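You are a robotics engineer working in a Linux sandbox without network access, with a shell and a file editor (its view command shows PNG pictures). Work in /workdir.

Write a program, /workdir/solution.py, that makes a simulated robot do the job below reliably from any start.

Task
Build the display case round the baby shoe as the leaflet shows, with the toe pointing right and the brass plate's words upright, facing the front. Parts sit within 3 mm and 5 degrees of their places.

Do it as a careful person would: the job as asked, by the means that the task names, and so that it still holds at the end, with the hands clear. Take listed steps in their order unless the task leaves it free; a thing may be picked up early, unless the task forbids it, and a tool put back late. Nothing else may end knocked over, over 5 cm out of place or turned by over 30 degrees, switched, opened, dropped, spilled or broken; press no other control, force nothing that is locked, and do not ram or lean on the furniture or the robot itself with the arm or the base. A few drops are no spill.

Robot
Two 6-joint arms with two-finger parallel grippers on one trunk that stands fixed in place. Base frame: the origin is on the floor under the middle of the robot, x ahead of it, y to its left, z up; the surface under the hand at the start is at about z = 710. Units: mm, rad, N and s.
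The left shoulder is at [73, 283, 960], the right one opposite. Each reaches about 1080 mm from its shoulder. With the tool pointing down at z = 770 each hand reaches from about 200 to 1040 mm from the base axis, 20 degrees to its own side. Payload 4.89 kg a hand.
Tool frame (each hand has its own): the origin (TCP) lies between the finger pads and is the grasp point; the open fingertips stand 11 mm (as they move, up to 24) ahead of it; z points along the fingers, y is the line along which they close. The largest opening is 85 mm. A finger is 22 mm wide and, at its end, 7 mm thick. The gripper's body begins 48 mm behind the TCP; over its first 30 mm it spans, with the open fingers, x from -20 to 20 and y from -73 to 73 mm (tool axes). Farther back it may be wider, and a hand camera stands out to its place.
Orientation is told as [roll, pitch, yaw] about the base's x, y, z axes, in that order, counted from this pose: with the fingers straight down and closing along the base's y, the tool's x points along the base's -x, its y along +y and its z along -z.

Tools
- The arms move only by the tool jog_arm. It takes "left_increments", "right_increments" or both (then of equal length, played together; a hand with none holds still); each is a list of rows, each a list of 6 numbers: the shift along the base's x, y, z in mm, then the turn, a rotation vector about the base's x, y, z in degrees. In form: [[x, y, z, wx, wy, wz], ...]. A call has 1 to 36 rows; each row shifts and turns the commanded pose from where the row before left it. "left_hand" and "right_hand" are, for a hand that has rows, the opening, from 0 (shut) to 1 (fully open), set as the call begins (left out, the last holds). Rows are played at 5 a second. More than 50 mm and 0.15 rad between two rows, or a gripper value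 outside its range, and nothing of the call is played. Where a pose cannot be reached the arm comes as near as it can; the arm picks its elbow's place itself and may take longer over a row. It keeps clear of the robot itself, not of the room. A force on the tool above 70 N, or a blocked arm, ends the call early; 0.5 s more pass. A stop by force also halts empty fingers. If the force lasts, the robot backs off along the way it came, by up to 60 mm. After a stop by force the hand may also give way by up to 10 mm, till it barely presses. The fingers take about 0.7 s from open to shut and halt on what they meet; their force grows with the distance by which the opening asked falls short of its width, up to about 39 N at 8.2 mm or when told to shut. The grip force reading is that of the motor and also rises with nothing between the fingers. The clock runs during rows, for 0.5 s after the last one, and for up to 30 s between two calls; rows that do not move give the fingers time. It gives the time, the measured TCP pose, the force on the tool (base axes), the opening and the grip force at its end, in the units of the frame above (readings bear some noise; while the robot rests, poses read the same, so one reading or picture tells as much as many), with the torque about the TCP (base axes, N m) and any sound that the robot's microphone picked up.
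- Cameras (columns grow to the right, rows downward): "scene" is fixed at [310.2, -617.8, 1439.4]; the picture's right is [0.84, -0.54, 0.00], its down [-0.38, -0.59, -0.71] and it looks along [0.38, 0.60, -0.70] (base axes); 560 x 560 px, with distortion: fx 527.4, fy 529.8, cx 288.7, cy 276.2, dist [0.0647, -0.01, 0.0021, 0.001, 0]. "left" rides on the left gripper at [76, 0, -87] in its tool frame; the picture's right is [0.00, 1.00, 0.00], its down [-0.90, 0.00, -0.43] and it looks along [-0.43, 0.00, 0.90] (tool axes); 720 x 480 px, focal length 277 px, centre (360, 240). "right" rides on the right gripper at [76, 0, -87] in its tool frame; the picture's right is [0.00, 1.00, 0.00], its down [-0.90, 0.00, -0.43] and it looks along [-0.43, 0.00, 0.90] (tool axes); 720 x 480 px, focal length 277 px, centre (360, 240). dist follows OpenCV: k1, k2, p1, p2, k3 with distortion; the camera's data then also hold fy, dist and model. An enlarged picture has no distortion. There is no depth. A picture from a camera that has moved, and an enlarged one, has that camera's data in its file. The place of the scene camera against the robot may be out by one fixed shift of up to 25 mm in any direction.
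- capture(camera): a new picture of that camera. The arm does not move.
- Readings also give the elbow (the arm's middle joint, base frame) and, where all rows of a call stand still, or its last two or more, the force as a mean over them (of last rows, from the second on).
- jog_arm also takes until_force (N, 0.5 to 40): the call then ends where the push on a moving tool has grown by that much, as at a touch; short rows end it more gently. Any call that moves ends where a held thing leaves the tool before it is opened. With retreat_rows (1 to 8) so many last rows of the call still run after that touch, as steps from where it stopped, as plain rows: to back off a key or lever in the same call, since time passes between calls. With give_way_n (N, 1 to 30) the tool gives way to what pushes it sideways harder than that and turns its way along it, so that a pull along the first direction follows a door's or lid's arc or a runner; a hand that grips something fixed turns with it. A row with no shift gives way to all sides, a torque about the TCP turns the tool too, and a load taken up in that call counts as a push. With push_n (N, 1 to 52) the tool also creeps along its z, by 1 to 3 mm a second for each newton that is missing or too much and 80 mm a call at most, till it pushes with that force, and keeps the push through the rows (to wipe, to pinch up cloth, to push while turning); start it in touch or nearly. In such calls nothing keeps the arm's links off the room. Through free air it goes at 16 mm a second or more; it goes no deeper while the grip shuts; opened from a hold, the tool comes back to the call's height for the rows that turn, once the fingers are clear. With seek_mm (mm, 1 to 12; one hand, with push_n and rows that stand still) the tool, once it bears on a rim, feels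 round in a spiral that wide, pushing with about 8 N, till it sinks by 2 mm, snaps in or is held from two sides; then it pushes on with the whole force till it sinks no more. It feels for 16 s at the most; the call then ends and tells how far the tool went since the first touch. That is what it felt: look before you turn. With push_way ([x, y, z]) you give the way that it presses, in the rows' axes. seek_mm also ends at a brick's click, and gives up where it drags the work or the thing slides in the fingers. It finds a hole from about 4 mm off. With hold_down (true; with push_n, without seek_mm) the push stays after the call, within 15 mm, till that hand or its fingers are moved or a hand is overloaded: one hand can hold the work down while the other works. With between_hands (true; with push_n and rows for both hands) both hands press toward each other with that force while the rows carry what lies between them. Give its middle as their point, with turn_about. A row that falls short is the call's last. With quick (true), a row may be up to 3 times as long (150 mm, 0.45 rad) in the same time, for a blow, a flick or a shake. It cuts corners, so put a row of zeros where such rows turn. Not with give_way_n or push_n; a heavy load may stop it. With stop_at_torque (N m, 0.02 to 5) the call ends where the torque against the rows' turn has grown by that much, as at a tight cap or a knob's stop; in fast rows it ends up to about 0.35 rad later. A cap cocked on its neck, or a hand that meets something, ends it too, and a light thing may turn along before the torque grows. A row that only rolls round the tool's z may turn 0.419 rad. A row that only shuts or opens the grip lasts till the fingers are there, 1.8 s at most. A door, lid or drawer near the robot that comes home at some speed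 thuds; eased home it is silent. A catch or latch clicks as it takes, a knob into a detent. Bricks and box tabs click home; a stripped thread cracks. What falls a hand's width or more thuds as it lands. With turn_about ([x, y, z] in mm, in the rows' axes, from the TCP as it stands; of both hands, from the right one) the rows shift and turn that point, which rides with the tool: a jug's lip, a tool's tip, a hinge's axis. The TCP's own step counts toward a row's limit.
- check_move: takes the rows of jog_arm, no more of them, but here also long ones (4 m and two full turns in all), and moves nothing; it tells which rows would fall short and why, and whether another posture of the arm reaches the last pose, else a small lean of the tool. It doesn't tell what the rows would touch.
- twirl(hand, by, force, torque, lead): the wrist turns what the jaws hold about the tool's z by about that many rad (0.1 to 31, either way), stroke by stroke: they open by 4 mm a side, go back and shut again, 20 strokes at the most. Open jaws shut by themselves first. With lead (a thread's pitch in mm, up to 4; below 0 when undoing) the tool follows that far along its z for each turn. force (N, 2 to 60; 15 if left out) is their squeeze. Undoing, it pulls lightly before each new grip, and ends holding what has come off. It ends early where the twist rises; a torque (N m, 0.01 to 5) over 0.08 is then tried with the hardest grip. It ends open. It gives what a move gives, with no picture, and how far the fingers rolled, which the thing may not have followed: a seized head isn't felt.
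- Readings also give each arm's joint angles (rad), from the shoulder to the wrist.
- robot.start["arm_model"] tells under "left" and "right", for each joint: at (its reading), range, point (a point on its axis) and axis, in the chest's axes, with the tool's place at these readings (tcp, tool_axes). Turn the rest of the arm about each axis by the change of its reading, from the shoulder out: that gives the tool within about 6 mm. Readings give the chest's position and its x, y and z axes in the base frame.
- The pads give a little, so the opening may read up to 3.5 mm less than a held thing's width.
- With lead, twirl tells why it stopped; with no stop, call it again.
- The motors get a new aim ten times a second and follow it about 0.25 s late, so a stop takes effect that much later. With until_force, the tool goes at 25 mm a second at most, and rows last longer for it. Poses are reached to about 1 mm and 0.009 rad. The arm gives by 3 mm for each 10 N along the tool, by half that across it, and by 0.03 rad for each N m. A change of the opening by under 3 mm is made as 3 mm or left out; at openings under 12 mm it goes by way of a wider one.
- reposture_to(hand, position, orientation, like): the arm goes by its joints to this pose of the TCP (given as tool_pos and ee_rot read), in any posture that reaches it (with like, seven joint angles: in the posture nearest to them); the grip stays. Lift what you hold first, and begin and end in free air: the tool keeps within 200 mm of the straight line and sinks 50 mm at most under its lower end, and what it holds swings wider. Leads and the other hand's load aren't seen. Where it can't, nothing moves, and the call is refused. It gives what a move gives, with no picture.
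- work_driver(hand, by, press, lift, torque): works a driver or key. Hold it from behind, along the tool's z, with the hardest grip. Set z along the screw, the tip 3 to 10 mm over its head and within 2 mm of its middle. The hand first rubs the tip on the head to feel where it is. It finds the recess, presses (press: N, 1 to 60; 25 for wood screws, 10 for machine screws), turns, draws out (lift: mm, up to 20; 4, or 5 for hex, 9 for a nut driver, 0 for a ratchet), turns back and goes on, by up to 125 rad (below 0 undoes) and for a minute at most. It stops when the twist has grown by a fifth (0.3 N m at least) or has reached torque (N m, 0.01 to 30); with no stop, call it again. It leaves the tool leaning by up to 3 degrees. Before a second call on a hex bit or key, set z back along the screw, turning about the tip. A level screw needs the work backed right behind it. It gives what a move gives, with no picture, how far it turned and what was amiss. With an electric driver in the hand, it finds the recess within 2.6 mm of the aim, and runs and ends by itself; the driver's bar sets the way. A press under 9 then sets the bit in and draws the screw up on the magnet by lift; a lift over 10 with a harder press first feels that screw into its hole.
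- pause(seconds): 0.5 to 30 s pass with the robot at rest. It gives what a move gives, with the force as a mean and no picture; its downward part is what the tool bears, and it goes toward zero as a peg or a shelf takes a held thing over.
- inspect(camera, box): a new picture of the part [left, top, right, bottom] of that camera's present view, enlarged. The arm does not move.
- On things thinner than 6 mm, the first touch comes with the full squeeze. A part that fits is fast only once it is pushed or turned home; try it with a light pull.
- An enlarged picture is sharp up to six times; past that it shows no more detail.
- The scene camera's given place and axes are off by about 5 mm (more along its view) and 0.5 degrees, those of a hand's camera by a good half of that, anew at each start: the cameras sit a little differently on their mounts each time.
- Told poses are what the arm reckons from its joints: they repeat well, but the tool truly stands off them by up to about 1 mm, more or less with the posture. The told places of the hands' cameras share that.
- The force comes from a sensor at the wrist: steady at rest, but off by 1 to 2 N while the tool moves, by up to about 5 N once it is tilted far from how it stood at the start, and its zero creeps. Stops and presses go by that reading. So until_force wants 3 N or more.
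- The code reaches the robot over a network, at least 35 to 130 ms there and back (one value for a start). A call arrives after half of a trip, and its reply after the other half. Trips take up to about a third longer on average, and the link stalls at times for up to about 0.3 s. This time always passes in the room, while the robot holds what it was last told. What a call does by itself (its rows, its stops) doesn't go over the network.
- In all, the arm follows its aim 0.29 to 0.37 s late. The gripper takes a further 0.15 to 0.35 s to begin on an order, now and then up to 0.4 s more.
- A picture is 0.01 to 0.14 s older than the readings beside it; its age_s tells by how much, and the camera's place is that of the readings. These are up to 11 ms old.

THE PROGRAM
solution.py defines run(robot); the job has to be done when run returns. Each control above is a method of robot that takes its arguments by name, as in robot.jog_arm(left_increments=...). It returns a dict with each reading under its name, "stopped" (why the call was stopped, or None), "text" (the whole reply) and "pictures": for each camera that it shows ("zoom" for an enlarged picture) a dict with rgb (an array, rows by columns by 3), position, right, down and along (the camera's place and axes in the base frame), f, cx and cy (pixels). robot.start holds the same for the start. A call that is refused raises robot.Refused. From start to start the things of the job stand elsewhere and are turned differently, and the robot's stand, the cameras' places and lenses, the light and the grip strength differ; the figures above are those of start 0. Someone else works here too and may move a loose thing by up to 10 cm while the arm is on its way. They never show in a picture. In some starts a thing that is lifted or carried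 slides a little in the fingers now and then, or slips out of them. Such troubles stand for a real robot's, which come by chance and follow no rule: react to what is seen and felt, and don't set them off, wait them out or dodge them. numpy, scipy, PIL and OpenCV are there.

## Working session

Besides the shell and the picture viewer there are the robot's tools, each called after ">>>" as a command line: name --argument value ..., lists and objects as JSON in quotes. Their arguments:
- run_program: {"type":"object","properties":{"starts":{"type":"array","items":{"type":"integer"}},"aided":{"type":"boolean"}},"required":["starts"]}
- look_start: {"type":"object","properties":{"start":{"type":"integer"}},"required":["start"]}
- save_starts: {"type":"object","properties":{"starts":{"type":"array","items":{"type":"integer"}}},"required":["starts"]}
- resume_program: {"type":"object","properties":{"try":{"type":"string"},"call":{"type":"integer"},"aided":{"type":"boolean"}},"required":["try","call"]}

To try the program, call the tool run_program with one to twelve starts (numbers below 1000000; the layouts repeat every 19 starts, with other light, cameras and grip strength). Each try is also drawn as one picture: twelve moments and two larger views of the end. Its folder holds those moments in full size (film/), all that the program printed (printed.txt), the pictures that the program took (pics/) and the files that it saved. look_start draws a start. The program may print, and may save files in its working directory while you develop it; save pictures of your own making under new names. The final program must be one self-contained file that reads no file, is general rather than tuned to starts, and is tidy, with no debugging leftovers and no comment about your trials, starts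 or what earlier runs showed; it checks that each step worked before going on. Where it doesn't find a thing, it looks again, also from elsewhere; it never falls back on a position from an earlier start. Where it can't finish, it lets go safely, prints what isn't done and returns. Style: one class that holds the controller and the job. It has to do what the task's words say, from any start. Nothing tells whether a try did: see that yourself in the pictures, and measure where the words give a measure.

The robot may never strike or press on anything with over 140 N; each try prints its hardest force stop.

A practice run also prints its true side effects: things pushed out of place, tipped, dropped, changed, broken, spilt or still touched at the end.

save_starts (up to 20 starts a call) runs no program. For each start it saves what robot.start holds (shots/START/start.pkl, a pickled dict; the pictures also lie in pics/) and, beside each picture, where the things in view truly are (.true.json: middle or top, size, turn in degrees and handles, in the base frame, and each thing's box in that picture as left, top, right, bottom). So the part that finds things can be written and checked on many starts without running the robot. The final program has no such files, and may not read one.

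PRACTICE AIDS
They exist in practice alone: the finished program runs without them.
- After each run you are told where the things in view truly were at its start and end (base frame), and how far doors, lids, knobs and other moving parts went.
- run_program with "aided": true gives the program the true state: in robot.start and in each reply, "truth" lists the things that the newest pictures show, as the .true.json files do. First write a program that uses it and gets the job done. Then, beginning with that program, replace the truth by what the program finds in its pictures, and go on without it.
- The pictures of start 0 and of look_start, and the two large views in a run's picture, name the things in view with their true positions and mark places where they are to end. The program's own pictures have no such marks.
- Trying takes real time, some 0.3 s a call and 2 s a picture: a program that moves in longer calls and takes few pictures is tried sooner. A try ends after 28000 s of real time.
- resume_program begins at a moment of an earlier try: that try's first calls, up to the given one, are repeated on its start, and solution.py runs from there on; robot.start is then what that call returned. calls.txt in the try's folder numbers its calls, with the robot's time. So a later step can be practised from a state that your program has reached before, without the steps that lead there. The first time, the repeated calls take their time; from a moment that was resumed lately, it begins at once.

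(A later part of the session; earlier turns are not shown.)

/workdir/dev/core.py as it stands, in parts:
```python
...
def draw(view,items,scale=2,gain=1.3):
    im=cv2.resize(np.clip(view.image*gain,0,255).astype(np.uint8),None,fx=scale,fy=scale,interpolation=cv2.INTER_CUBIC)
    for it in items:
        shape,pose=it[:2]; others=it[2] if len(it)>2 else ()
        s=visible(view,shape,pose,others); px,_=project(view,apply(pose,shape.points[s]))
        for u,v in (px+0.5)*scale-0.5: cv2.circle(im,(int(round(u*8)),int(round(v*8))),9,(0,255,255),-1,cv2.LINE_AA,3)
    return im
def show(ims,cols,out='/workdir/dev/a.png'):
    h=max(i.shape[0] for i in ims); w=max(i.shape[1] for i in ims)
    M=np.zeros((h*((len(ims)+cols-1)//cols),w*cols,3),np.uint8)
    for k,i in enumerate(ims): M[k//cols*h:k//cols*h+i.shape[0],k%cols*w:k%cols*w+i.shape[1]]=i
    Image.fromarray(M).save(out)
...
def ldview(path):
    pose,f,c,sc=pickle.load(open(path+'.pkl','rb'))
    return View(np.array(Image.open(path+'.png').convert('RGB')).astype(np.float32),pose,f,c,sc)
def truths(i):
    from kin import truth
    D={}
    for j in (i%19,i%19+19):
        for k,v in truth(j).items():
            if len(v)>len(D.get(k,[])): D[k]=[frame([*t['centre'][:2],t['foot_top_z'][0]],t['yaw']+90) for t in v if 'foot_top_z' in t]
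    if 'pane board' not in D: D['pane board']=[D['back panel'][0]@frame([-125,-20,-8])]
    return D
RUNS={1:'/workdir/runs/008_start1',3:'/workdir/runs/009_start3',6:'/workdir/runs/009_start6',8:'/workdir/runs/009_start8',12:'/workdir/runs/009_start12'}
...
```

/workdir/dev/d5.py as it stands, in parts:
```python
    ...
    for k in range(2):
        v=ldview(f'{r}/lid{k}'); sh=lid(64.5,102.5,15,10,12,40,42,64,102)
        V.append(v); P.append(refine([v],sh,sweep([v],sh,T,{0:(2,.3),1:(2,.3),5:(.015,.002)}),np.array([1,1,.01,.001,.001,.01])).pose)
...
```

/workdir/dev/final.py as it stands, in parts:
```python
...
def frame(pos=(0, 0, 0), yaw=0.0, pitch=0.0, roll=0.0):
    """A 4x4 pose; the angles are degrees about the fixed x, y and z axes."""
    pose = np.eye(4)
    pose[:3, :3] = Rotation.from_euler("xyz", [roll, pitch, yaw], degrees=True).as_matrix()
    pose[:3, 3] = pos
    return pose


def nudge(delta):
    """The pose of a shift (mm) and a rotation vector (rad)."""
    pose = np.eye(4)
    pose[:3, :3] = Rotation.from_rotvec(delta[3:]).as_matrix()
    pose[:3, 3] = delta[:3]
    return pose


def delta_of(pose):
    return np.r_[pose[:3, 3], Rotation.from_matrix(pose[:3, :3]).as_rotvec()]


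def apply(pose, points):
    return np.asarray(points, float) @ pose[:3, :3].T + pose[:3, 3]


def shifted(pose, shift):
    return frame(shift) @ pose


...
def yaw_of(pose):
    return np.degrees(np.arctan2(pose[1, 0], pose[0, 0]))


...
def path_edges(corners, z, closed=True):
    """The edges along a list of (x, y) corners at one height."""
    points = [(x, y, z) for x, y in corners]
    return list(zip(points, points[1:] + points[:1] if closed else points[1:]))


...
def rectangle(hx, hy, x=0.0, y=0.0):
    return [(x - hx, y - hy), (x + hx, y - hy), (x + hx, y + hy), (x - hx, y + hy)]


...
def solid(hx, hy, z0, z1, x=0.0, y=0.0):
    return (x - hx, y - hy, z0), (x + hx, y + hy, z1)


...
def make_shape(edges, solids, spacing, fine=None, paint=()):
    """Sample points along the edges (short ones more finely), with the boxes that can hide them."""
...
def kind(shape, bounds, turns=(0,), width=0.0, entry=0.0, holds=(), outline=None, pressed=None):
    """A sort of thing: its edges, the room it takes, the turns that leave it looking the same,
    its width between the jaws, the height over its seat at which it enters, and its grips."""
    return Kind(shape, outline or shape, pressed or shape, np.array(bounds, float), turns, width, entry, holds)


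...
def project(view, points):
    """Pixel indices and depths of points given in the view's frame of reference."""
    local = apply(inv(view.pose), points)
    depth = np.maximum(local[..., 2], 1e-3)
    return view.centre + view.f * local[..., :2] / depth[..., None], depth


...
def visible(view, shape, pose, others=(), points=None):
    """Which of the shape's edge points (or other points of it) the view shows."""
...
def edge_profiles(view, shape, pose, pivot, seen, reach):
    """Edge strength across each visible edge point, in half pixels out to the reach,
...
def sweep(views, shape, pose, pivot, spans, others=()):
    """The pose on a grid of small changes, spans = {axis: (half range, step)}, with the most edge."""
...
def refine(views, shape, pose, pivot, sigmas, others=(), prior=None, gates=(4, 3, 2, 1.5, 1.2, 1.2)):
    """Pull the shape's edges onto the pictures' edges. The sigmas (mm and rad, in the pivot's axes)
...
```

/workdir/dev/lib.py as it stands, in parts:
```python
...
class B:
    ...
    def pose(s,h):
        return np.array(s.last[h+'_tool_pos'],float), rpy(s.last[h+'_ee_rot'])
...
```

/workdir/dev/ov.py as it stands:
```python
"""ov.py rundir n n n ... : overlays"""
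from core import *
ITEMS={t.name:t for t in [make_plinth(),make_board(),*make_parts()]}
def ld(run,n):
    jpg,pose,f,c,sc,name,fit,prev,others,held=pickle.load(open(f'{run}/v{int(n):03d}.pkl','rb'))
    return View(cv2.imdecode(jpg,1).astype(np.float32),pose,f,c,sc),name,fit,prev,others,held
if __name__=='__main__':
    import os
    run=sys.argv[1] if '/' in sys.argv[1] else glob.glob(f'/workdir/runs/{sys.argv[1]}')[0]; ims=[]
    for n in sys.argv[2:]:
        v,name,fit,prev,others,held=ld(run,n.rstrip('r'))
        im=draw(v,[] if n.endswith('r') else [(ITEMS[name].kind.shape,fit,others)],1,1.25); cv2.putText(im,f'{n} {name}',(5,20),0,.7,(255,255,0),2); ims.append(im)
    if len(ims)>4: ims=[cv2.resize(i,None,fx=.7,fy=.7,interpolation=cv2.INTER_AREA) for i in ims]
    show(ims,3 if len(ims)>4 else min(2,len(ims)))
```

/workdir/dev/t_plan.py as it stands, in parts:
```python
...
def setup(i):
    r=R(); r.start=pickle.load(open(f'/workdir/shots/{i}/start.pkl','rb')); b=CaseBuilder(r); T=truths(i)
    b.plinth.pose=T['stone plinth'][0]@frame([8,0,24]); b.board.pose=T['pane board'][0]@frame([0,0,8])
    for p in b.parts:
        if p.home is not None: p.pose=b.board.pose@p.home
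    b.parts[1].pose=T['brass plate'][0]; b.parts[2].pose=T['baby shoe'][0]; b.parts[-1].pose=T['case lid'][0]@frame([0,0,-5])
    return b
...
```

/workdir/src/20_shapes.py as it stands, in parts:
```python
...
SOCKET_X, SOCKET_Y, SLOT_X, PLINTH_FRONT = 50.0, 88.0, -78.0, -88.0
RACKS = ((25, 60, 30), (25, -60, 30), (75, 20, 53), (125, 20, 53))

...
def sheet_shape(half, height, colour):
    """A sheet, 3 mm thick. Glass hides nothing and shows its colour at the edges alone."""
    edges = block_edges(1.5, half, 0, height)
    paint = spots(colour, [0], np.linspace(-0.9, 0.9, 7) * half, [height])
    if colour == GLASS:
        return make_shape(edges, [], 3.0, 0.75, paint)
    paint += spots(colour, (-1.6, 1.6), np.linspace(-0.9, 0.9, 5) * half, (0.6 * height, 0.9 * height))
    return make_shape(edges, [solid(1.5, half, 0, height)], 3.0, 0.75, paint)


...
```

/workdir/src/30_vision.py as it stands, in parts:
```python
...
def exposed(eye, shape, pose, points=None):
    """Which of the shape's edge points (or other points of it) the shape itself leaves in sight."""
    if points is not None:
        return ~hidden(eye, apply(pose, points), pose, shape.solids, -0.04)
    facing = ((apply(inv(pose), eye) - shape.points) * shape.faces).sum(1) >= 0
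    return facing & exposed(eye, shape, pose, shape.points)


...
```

View /workdir/dev/a.png

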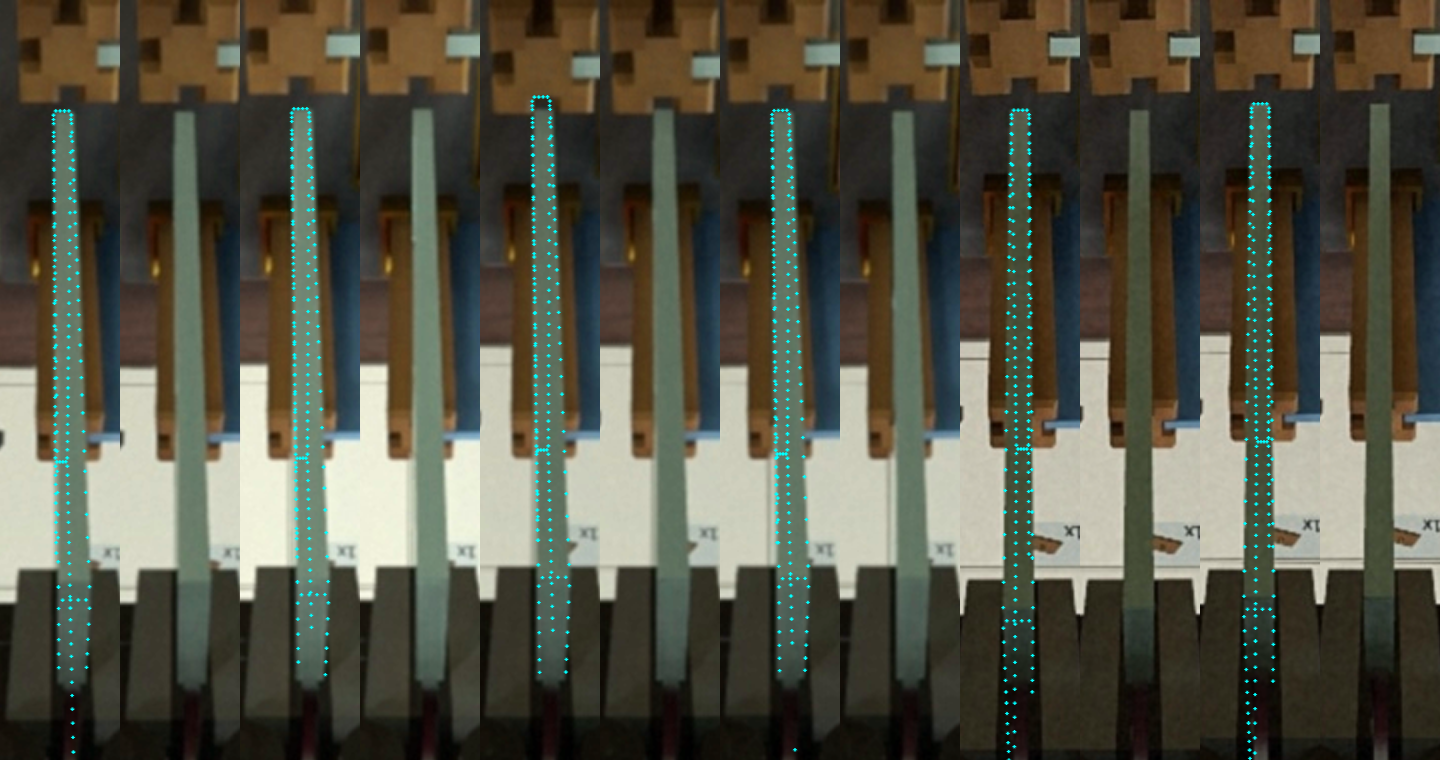

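```bash
cd /workdir && python - <<'E'
p='src/20_shapes.py'; s=open(p).read()
s=s.replace('''"""A sheet, 3 mm thick. Glass hides nothing and shows its colour at the edges alone."""''','''"""A sheet, 3 mm thick. Glass is clear but for its rim."""''')
s=s.replace("""        return make_shape(edges, [], 3.0, 0.75, paint)
""","""        rim = [solid(1.5, 0.1, 0, height, 0, y) for y in (0.1 - half, half - 0.1)]
        return make_shape(edges, rim + [solid(1.5, half, z, z + 0.2) for z in (0, height - 0.2)], 3.0, 0.75, paint)
""")
open(p,'w').write(s)
E
cd dev; cat > d10.py <<'E'
from ov import *
ims=[]
def go(run,nw,nh,np_,off,pic=False):
    w,name,fw,_,ow,_=ld('../runs/'+run,nw); h,_,fh,prev,oh,held=ld('../runs/'+run,nh); sh=ITEMS[name].kind.shape
    hand=prev@inv(held); w=w._replace(pose=shifted(w.pose,off),screens=[*w.screens,ow[-1]])
    piv=inv(held)@frame((0,0,-12)); sig=np.array([4,.4,4,.005,.1,.005])
    p=sweep([w,h],sh,prev,piv,{0:(4,.33),2:(4,.33),4:(.025,.004),1:(1,.5)},oh); f=refine([w,h],sh,p,piv,sig,oh,prev)
    s=[refine([v],sh,f.pose,piv,sig*1e-3,oh,gates=(1.2,)) for v in(w,h)]
    print(run,nw,name,'%.2f %.2f'%(s[0].support,s[1].support),delta_of(inv(hand)@f.pose@frame((0,0,86)))*[1,1,1,0,0,0],np.degrees(delta_of(inv(held)@inv(hand)@f.pose)[3:]),f.pose[:3,3], Rotation.from_matrix((inv(hand)@f.pose)[:3,:3]).as_euler('xyz',degrees=True))
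    if pic: ims.append(draw(w,[(sh,f.pose,oh)],2,1.4)[:,250:1150])
o=np.array([.3,-1.2,1.5])
for n in (3,6,9,12,15): go('016_start0',n,n+1,n+2,o,n==6)
for n in (22,25,28,31,34,37,40,43,46): go('016_start0',n,n+1,n+2,-o,n==28)
go('016_start0',53,54,55,o)
for n in (3,10,17): go('014_start0',n,n+1,n+2,o)
show(ims,2)
E
python d10.py
```

```text
016_start0 3 right pane 0.87 0.88 [  5.3   -0.19 -14.97   0.     0.     0.  ] [-0.23  0.35 -0.07] [779.19 -90.39 845.18] [24.68  0.21 89.91]
016_start0 6 right pane 0.81 0.91 [  5.12   0.1  -10.43   0.     0.     0.  ] [0.25 0.22 0.51] [778.34 -88.53 846.31] [25.19 -0.1  90.49]
016_start0 9 right pane 0.86 0.94 [  3.6    0.05 -14.04   0.     0.     0.  ] [0.11 0.08 0.33] [775.97 -88.95 841.74] [25.22 -0.15 90.59]
016_start0 12 right pane 0.86 0.99 [  3.5    0.06 -13.66   0.     0.     0.  ] [-0.23 -0.05  0.62] [780.15 -87.56 844.13] [24.88 -0.35 90.59]
016_start0 15 right pane 0.81 0.91 [ 4.97 -0.05 -9.96  0.    0.    0.  ] [0.21 0.16 0.5 ] [775.91 -88.37 849.44] [25.13 -0.2  90.56]
016_start0 22 right pane 0.95 0.58 [  8.9   -2.41 -23.83   0.     0.     0.  ] [ 0.37 -0.28 -0.32] [783.6  -91.62 839.58] [25.47  0.31 89.96]
016_start0 25 right pane 0.90 0.96 [  6.68   0.34 -21.13   0.     0.     0.  ] [-0.01 -0.21  0.07] [778.23 -88.49 841.63] [25.22  0.12 90.02]
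016_start0 28 right pane 0.96 1.00 [  6.98   0.72 -20.14   0.     0.     0.  ] [-0.2   0.23  0.17] [779.17 -86.94 839.69] [25.15  0.17 90.11]
016_start0 31 right pane 0.89 0.95 [  6.99   0.71 -20.82   0.     0.     0.  ] [ 0.06 -0.13  0.05] [777.96 -87.63 842.52] [25.37 -0.05 89.95]
016_start0 34 right pane 0.97 0.99 [  6.22   0.63 -20.59   0.     0.     0.  ] [-0.12  0.15  0.28] [777.08 -87.87 839.51] [25.42 -0.   90.01]
016_start0 37 right pane 0.92 0.98 [  6.67   1.06 -20.52   0.     0.     0.  ] [-0.18  0.29  0.19] [781.66 -87.42 839.3 ] [25.41  0.04 89.9 ]
016_start0 40 right pane 0.90 0.95 [  6.79   0.79 -21.49   0.     0.     0.  ] [ 0.06 -0.35 -0.11] [778.01 -88.34 841.98] [25.07  0.24 90.04]
016_start0 43 right pane 0.95 0.99 [  6.7    0.75 -20.57   0.     0.     0.  ] [-0.09  0.12  0.26] [777.25 -86.92 838.95] [25.37 -0.04 90.02]
016_start0 46 right pane 0.92 0.99 [  7.05   0.99 -20.9    0.     0.     0.  ] [ 0.06 -0.08  0.1 ] [778.14 -87.33 842.74] [25.3   0.01 89.98]
016_start0 53 left pane 0.92 0.97 [  5.18  -0.44 -14.34   0.     0.     0.  ] [-0.19  0.05 -0.22] [776.44  88.05 844.03] [24.6   0.33 89.9 ]
014_start0 3 long pane 0.98 0.95 [ 27.84   0.23 -24.57   0.     0.     0.  ] [-0.1   0.26  0.15] [728.07  -0.71 843.56] [25.23  0.09 90.06]
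014_start0 10 back panel 0.96 0.94 [ 27.07  -0.1  -23.86   0.     0.     0.  ] [ 0.06 -0.09  0.09] [826.38  -1.92 844.05] [25.23 -0.06 89.88]
014_start0 17 right pane 0.91 1.00 [  4.9    0.   -14.88   0.     0.     0.  ] [0.3  0.53 0.29] [778.13 -89.79 843.92] [25.17  0.01 90.38]
```

View /workdir/dev/a.png

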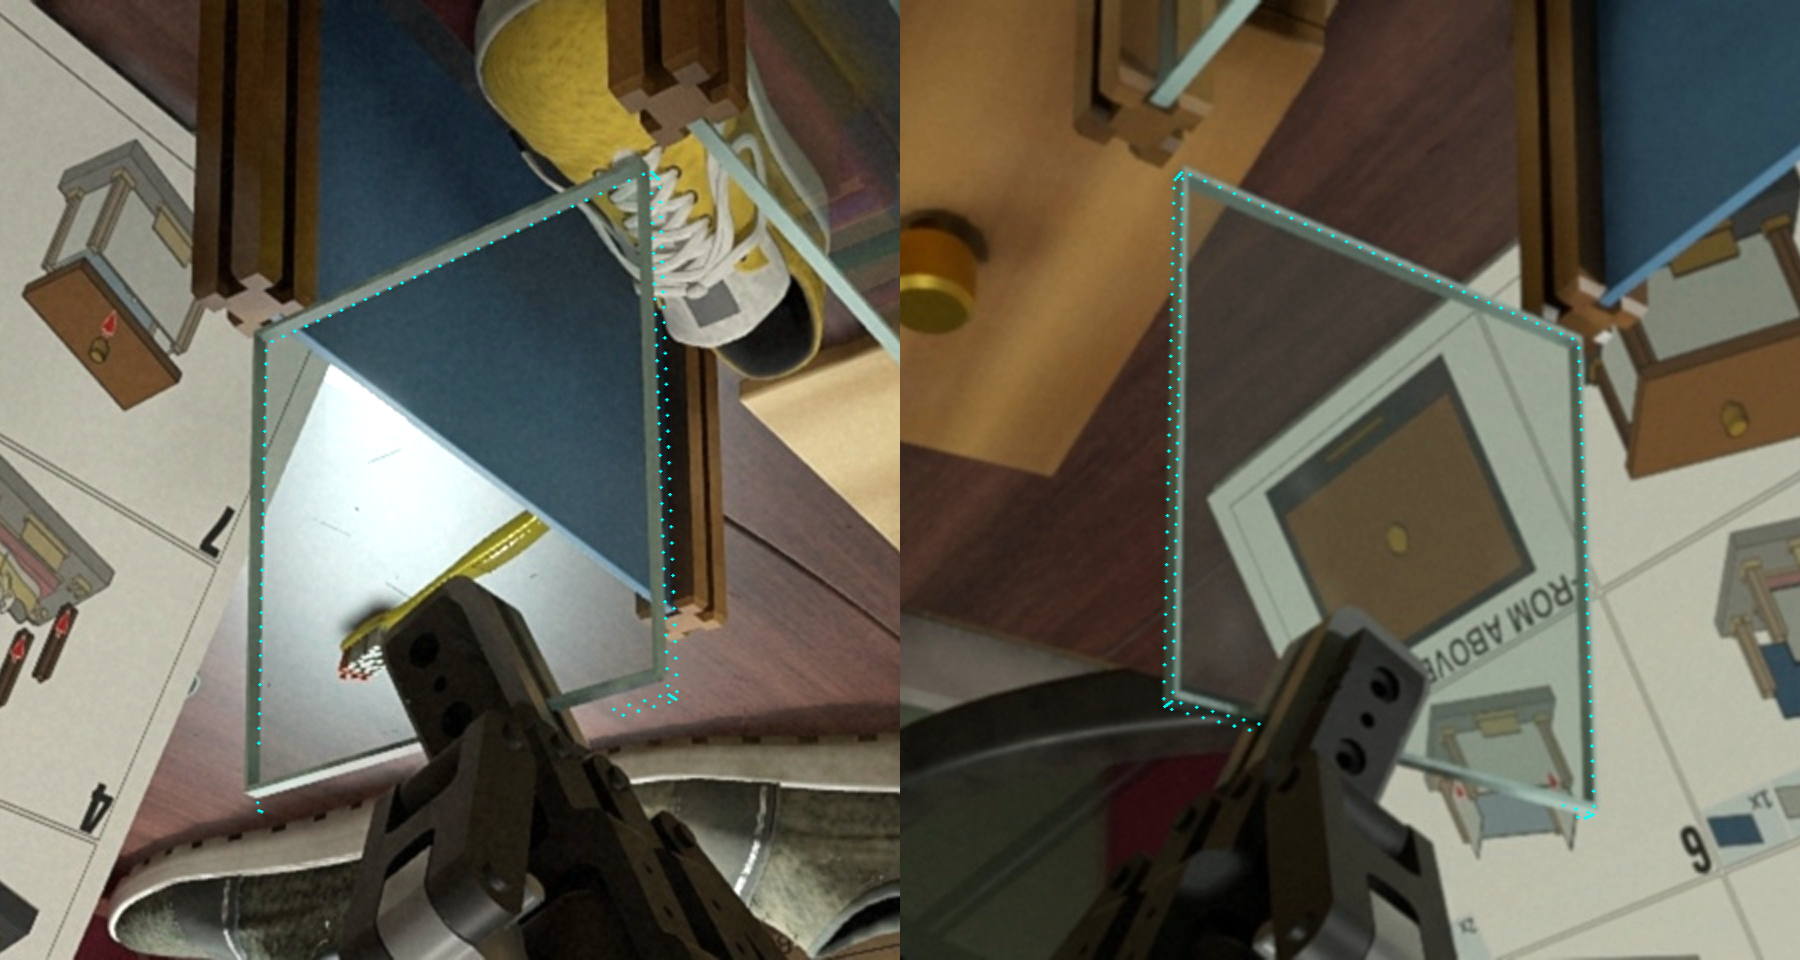

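```bash
cd /workdir && python - <<'E'
p='src/20_shapes.py'; s=open(p).read()
s=s.replace("""        rim = [solid(1.5, 0.1, 0, height, 0, y) for y in (0.1 - half, half - 0.1)]
        return make_shape(edges, rim + [solid(1.5, half, z, z + 0.2) for z in (0, height - 0.2)], 3.0, 0.75, paint)
""","""        rim = [solid(1.5, SKIN, 0, height, 0, y) for y in (-half, half)]
        return make_shape(edges, rim + [solid(1.5, half, z - SKIN, z + SKIN) for z in (0, height)], 3.0, 0.75, paint)
""").replace("RACKS = (","SKIN = 0.04\nRACKS = (")
open(p,'w').write(s)
p='src/30_vision.py'; s=open(p).read()
s=s.replace("shape.solids, -0.04)","shape.solids, -0.99 * SKIN)")
open(p,'w').write(s)
E
cd dev; sed -i 's/{0:(4,.33),2:(4,.33)/{0:(6,.4),2:(6,.4)/' d10.py; python d10.py
```

```text
016_start0 3 right pane 0.88 0.84 [  5.48  -0.24 -13.53   0.     0.     0.  ] [0.07 0.32 0.05] [778.29 -90.4  846.56] [24.98  0.14 90.01]
016_start0 6 right pane 0.90 0.89 [  5.67  -0.2  -13.4    0.     0.     0.  ] [ 0.04  0.25 -0.03] [780.4  -88.87 843.85] [24.98  0.15 90.01]
016_start0 9 right pane 0.90 0.79 [  6.24  -0.22 -13.27   0.     0.     0.  ] [0.09 0.27 0.04] [777.98 -89.48 843.67] [25.19  0.14 90.4 ]
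016_start0 12 right pane 0.88 0.91 [  5.59  -0.36 -13.35   0.     0.     0.  ] [ 0.01  0.12 -0.02] [781.54 -88.26 845.31] [25.12  0.08 90.08]
016_start0 15 right pane 0.91 0.91 [  5.54  -0.33 -13.     0.     0.     0.  ] [ 0.06  0.2  -0.  ] [777.93 -88.67 846.92] [24.98  0.05 90.12]
016_start0 22 right pane 0.96 0.59 [  8.87  -2.43 -23.75   0.     0.     0.  ] [ 0.36 -0.29 -0.34] [783.56 -91.63 839.64] [25.46  0.31 89.93]
016_start0 25 right pane 0.94 0.94 [  7.36   0.36 -19.79   0.     0.     0.  ] [ 0.07 -0.2   0.11] [778.16 -88.47 843.13] [25.3   0.11 90.06]
016_start0 28 right pane 0.96 0.98 [  7.05   0.75 -19.93   0.     0.     0.  ] [-0.21  0.2   0.21] [779.15 -86.87 839.91] [25.15  0.12 90.14]
016_start0 31 right pane 0.97 0.93 [  7.57   0.75 -19.58   0.     0.     0.  ] [ 0.06 -0.08  0.08] [777.94 -87.68 843.89] [25.37 -0.01 90.  ]
016_start0 34 right pane 0.92 0.98 [  6.6    0.69 -19.59   0.     0.     0.  ] [-0.23  0.27  0.29] [777.08 -87.99 840.58] [25.31  0.1  90.07]
016_start0 37 right pane 0.96 0.93 [  7.26   1.08 -19.2    0.     0.     0.  ] [-0.2   0.35  0.17] [781.65 -87.49 840.75] [25.4  0.1 89.9]
016_start0 40 right pane 0.96 0.97 [  7.52   0.84 -20.04   0.     0.     0.  ] [ 0.16 -0.38 -0.03] [777.89 -88.26 843.6 ] [25.17  0.19 90.1 ]
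016_start0 43 right pane 0.95 0.98 [  7.07   0.78 -19.51   0.     0.     0.  ] [-0.26  0.26  0.25] [777.33 -87.11 840.06] [25.2   0.1  90.06]
016_start0 46 right pane 0.93 0.96 [  7.41   1.06 -19.9    0.     0.     0.  ] [-0.15  0.16  0.11] [778.35 -87.61 843.8 ] [25.09  0.22 90.09]
016_start0 53 left pane 0.90 0.92 [  5.69  -0.45 -13.05   0.     0.     0.  ] [-0.02  0.05 -0.1 ] [776.1   88.02 845.42] [24.78  0.29 90.01]
014_start0 3 long pane 0.98 0.90 [ 29.29   0.12 -24.71   0.     0.     0.  ] [0.11 0.09 0.13] [728.24  -1.77 844.06] [25.44 -0.06 89.97]
014_start0 10 back panel 0.96 0.94 [ 27.06  -0.11 -23.84   0.     0.     0.  ] [ 0.05 -0.09  0.08] [826.37  -1.91 844.06] [25.22 -0.06 89.87]
014_start0 17 right pane 0.91 1.00 [  4.93   0.01 -14.59   0.     0.     0.  ] [0.08 0.45 0.35] [778.36 -89.66 844.2 ] [24.95 -0.08 90.4 ]
```

```bash
cd /workdir/dev && python ov.py 016_start0 59 62 79 81; ls ../runs/009_start3 | tr '\n' ' '
```

```text
calls.txt film film.png lid0.pkl lid0.png lid1.pkl lid1.png lidboard.pkl lidboard.png paneboard.pkl paneboard.png pics printed.txt shoe0.pkl shoe0.png shoe1.pkl shoe1.png shoe2.pkl shoe2.png shoe3.pkl shoe3.png solution.py survey_left.pkl survey_left.png survey_right.pkl survey_right.png 
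```

View /workdir/dev/a.png

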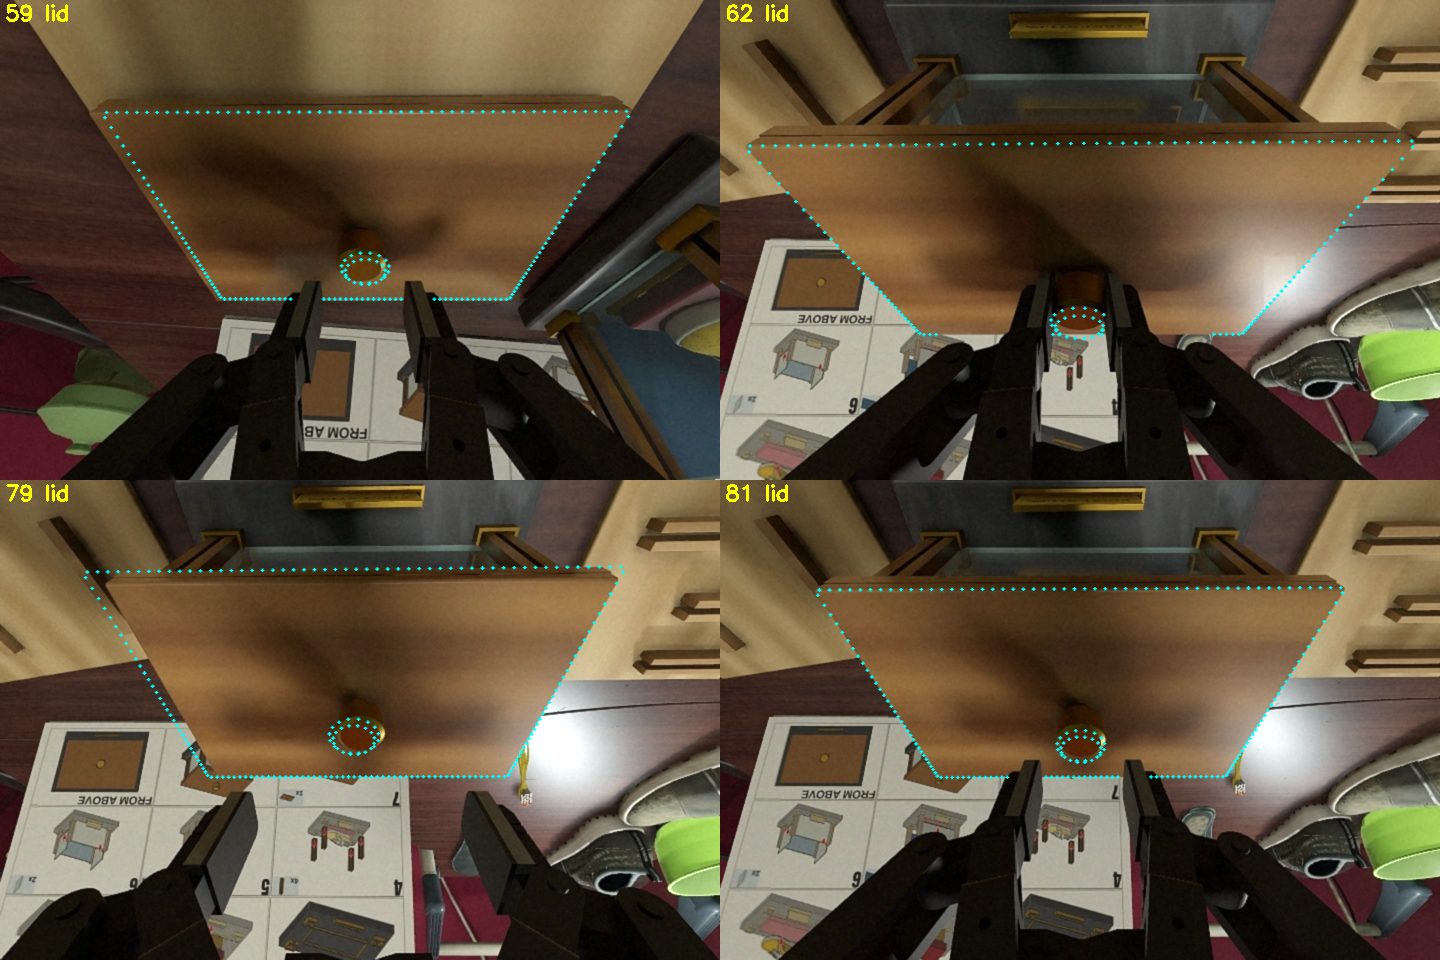

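```bash
cd /workdir/dev && cat > d11.py <<'E'
from ov import *
ring = np.array([(np.cos(a), np.sin(a)) for a in np.arange(16) * np.pi / 8])
def build(hx,hy,top,r1,k1,r2,k2,sx,sy,z0,seat):
    e=path_edges(rectangle(hx,hy),top)+path_edges(r1*ring,k1)+path_edges(r2*ring,k2)+path_edges(rectangle(sx,sy),z0)
    P=[];W=[]
    for k,(a,b) in enumerate(np.array(e)):
        n=1 if 4<=k<36 else 30
        P+=[a+(b-a)*(i+.5)/n for i in range(n)]; W+=[(b-a)/norm(b-a)]*n
    return Shape(np.array(P),np.array(W),np.zeros((len(P),3)),np.array([solid(min(sx,hx),min(sy,hy),z0,top),solid(hx,hy,top-3,top),solid(r2*.7,r2*.7,top,k2)]),None)
G=[]
for ns,z,seated in (((58,59),717.2,0),((80,81,79),733.1,1),((94,95,87),733.1,1),((88,89),734.6,1)):
    L=[ld('../runs/016_start0',n) for n in ns]; T=L[0][2]; G.append([[l[0] for l in L],frame([*T[:2,3],z],yaw_of(T)),seated])
for i,r in RUNS.items():
    T=truths(i)['case lid'][0]; G.append([[ldview(f'{r}/lid{k}') for k in(0,1)],frame([*T[:2,3],717.5],yaw_of(T)),0])
d=dict(hx=64.5,hy=102.5,top=17,r1=10,k1=42,r2=12,k2=40,sx=64.5,sy=102.5,z0=5,seat=89.3); free=list(d)
def pose(g,d): return shifted(g[1],[0,0,d['seat']*g[2]])
for g in G:
    p=sweep(g[0],build(**d),pose(g,d),np.eye(4),{0:(4,.4),1:(4,.4),5:(.02,.005)}); g[1]=shifted(p,[0,0,-d['seat']*g[2]])
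for gate in (6,5,4,3,2.5,2,1.5,1.2,1.2):
    A=[];b=[];n=len(free)+4*len(G); sh=build(**d); sup=[]
    for k,g in enumerate(G):
        T=pose(g,d)
        for v in g[0]:
            seen=visible(v,sh,T); reach=int(2*gate)+2; st,J=edge_profiles(v,sh,T,np.eye(4),seen,reach)
            l,m,r=st[:,:-2],st[:,1:-1],st[:,2:]
            off=(np.arange(1,4*reach)+np.clip(.5*(l-r)/np.minimum(l-2*m+r,-1e-9),-.5,.5))/2-reach
            me=((m>=l)&(m>r))*m**2/(m**2+.08**2)*np.exp(-.5*(off/gate)**2); be=np.arange(len(me)),me.argmax(1); w=me[be]; miss=off[be]; sup.append((w>.25).mean())
            px=project(v,apply(T,sh.points[seen]))[0]; al=project(v,apply(T,sh.points[seen]+.5*sh.ways[seen]))[0]-px; al/=norm(al,axis=1,keepdims=True); ac=al[:,::-1]*[-1,1]
            row=np.zeros((len(w),n))
            for j,f in enumerate(free):
                e=dict(d); e[f]+=1e-3; row[:,j]=((project(v,apply(pose(g,e),build(**e).points[seen]))[0]-px)*ac).sum(1)/1e-3
            row[:,len(free)+4*k:len(free)+4*k+4]=J[:,[0,1,2,5]]; A.append(row*w[:,None]); b.append(miss*w)
    A=np.vstack(A); b=np.concatenate(b); N=A.T@A+np.diag(np.r_[[1]*len(free),np.tile([.01,.01,400,1],len(G))]); x=np.linalg.solve(N,A.T@b)
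    for j,f in enumerate(free): d[f]+=x[j]
    for k,g in enumerate(G): y=x[len(free)+4*k:][:4]; g[1]=g[1]@nudge([*y[:3],0,0,y[3]])
print({k:round(v,2) for k,v in d.items()},np.array(sup)); print([g[1][:3,3] for g in G[:4]])
show([draw(G[0][0][1],[(sh,pose(G[0],d))],2,1.5)[150:700],draw(G[1][0][1],[(sh,pose(G[1],d))],2,1.5)[130:680]],1)
E
python d11.py
```

```text
{'hx': np.float64(64.12), 'hy': np.float64(101.73), 'top': np.float64(19.35), 'r1': np.float64(10.0), 'k1': np.float64(42.61), 'r2': np.float64(12.16), 'k2': np.float64(40.55), 'sx': np.float64(64.45), 'sy': np.float64(99.68), 'z0': np.float64(5.55), 'seat': np.float64(87.42)} [0.99 0.99 0.99 0.99 0.99 0.96 0.99 0.98 0.98 0.99 0.99 1.   0.98 1.   0.98 0.99 1.   0.99 1.   1.  ]
[array([ 760.52, -261.26,  716.96]), array([777.12,   1.68, 733.19]), array([775.45,  -0.03, 733.07]), array([775.76,  -1.  , 734.54])]
```

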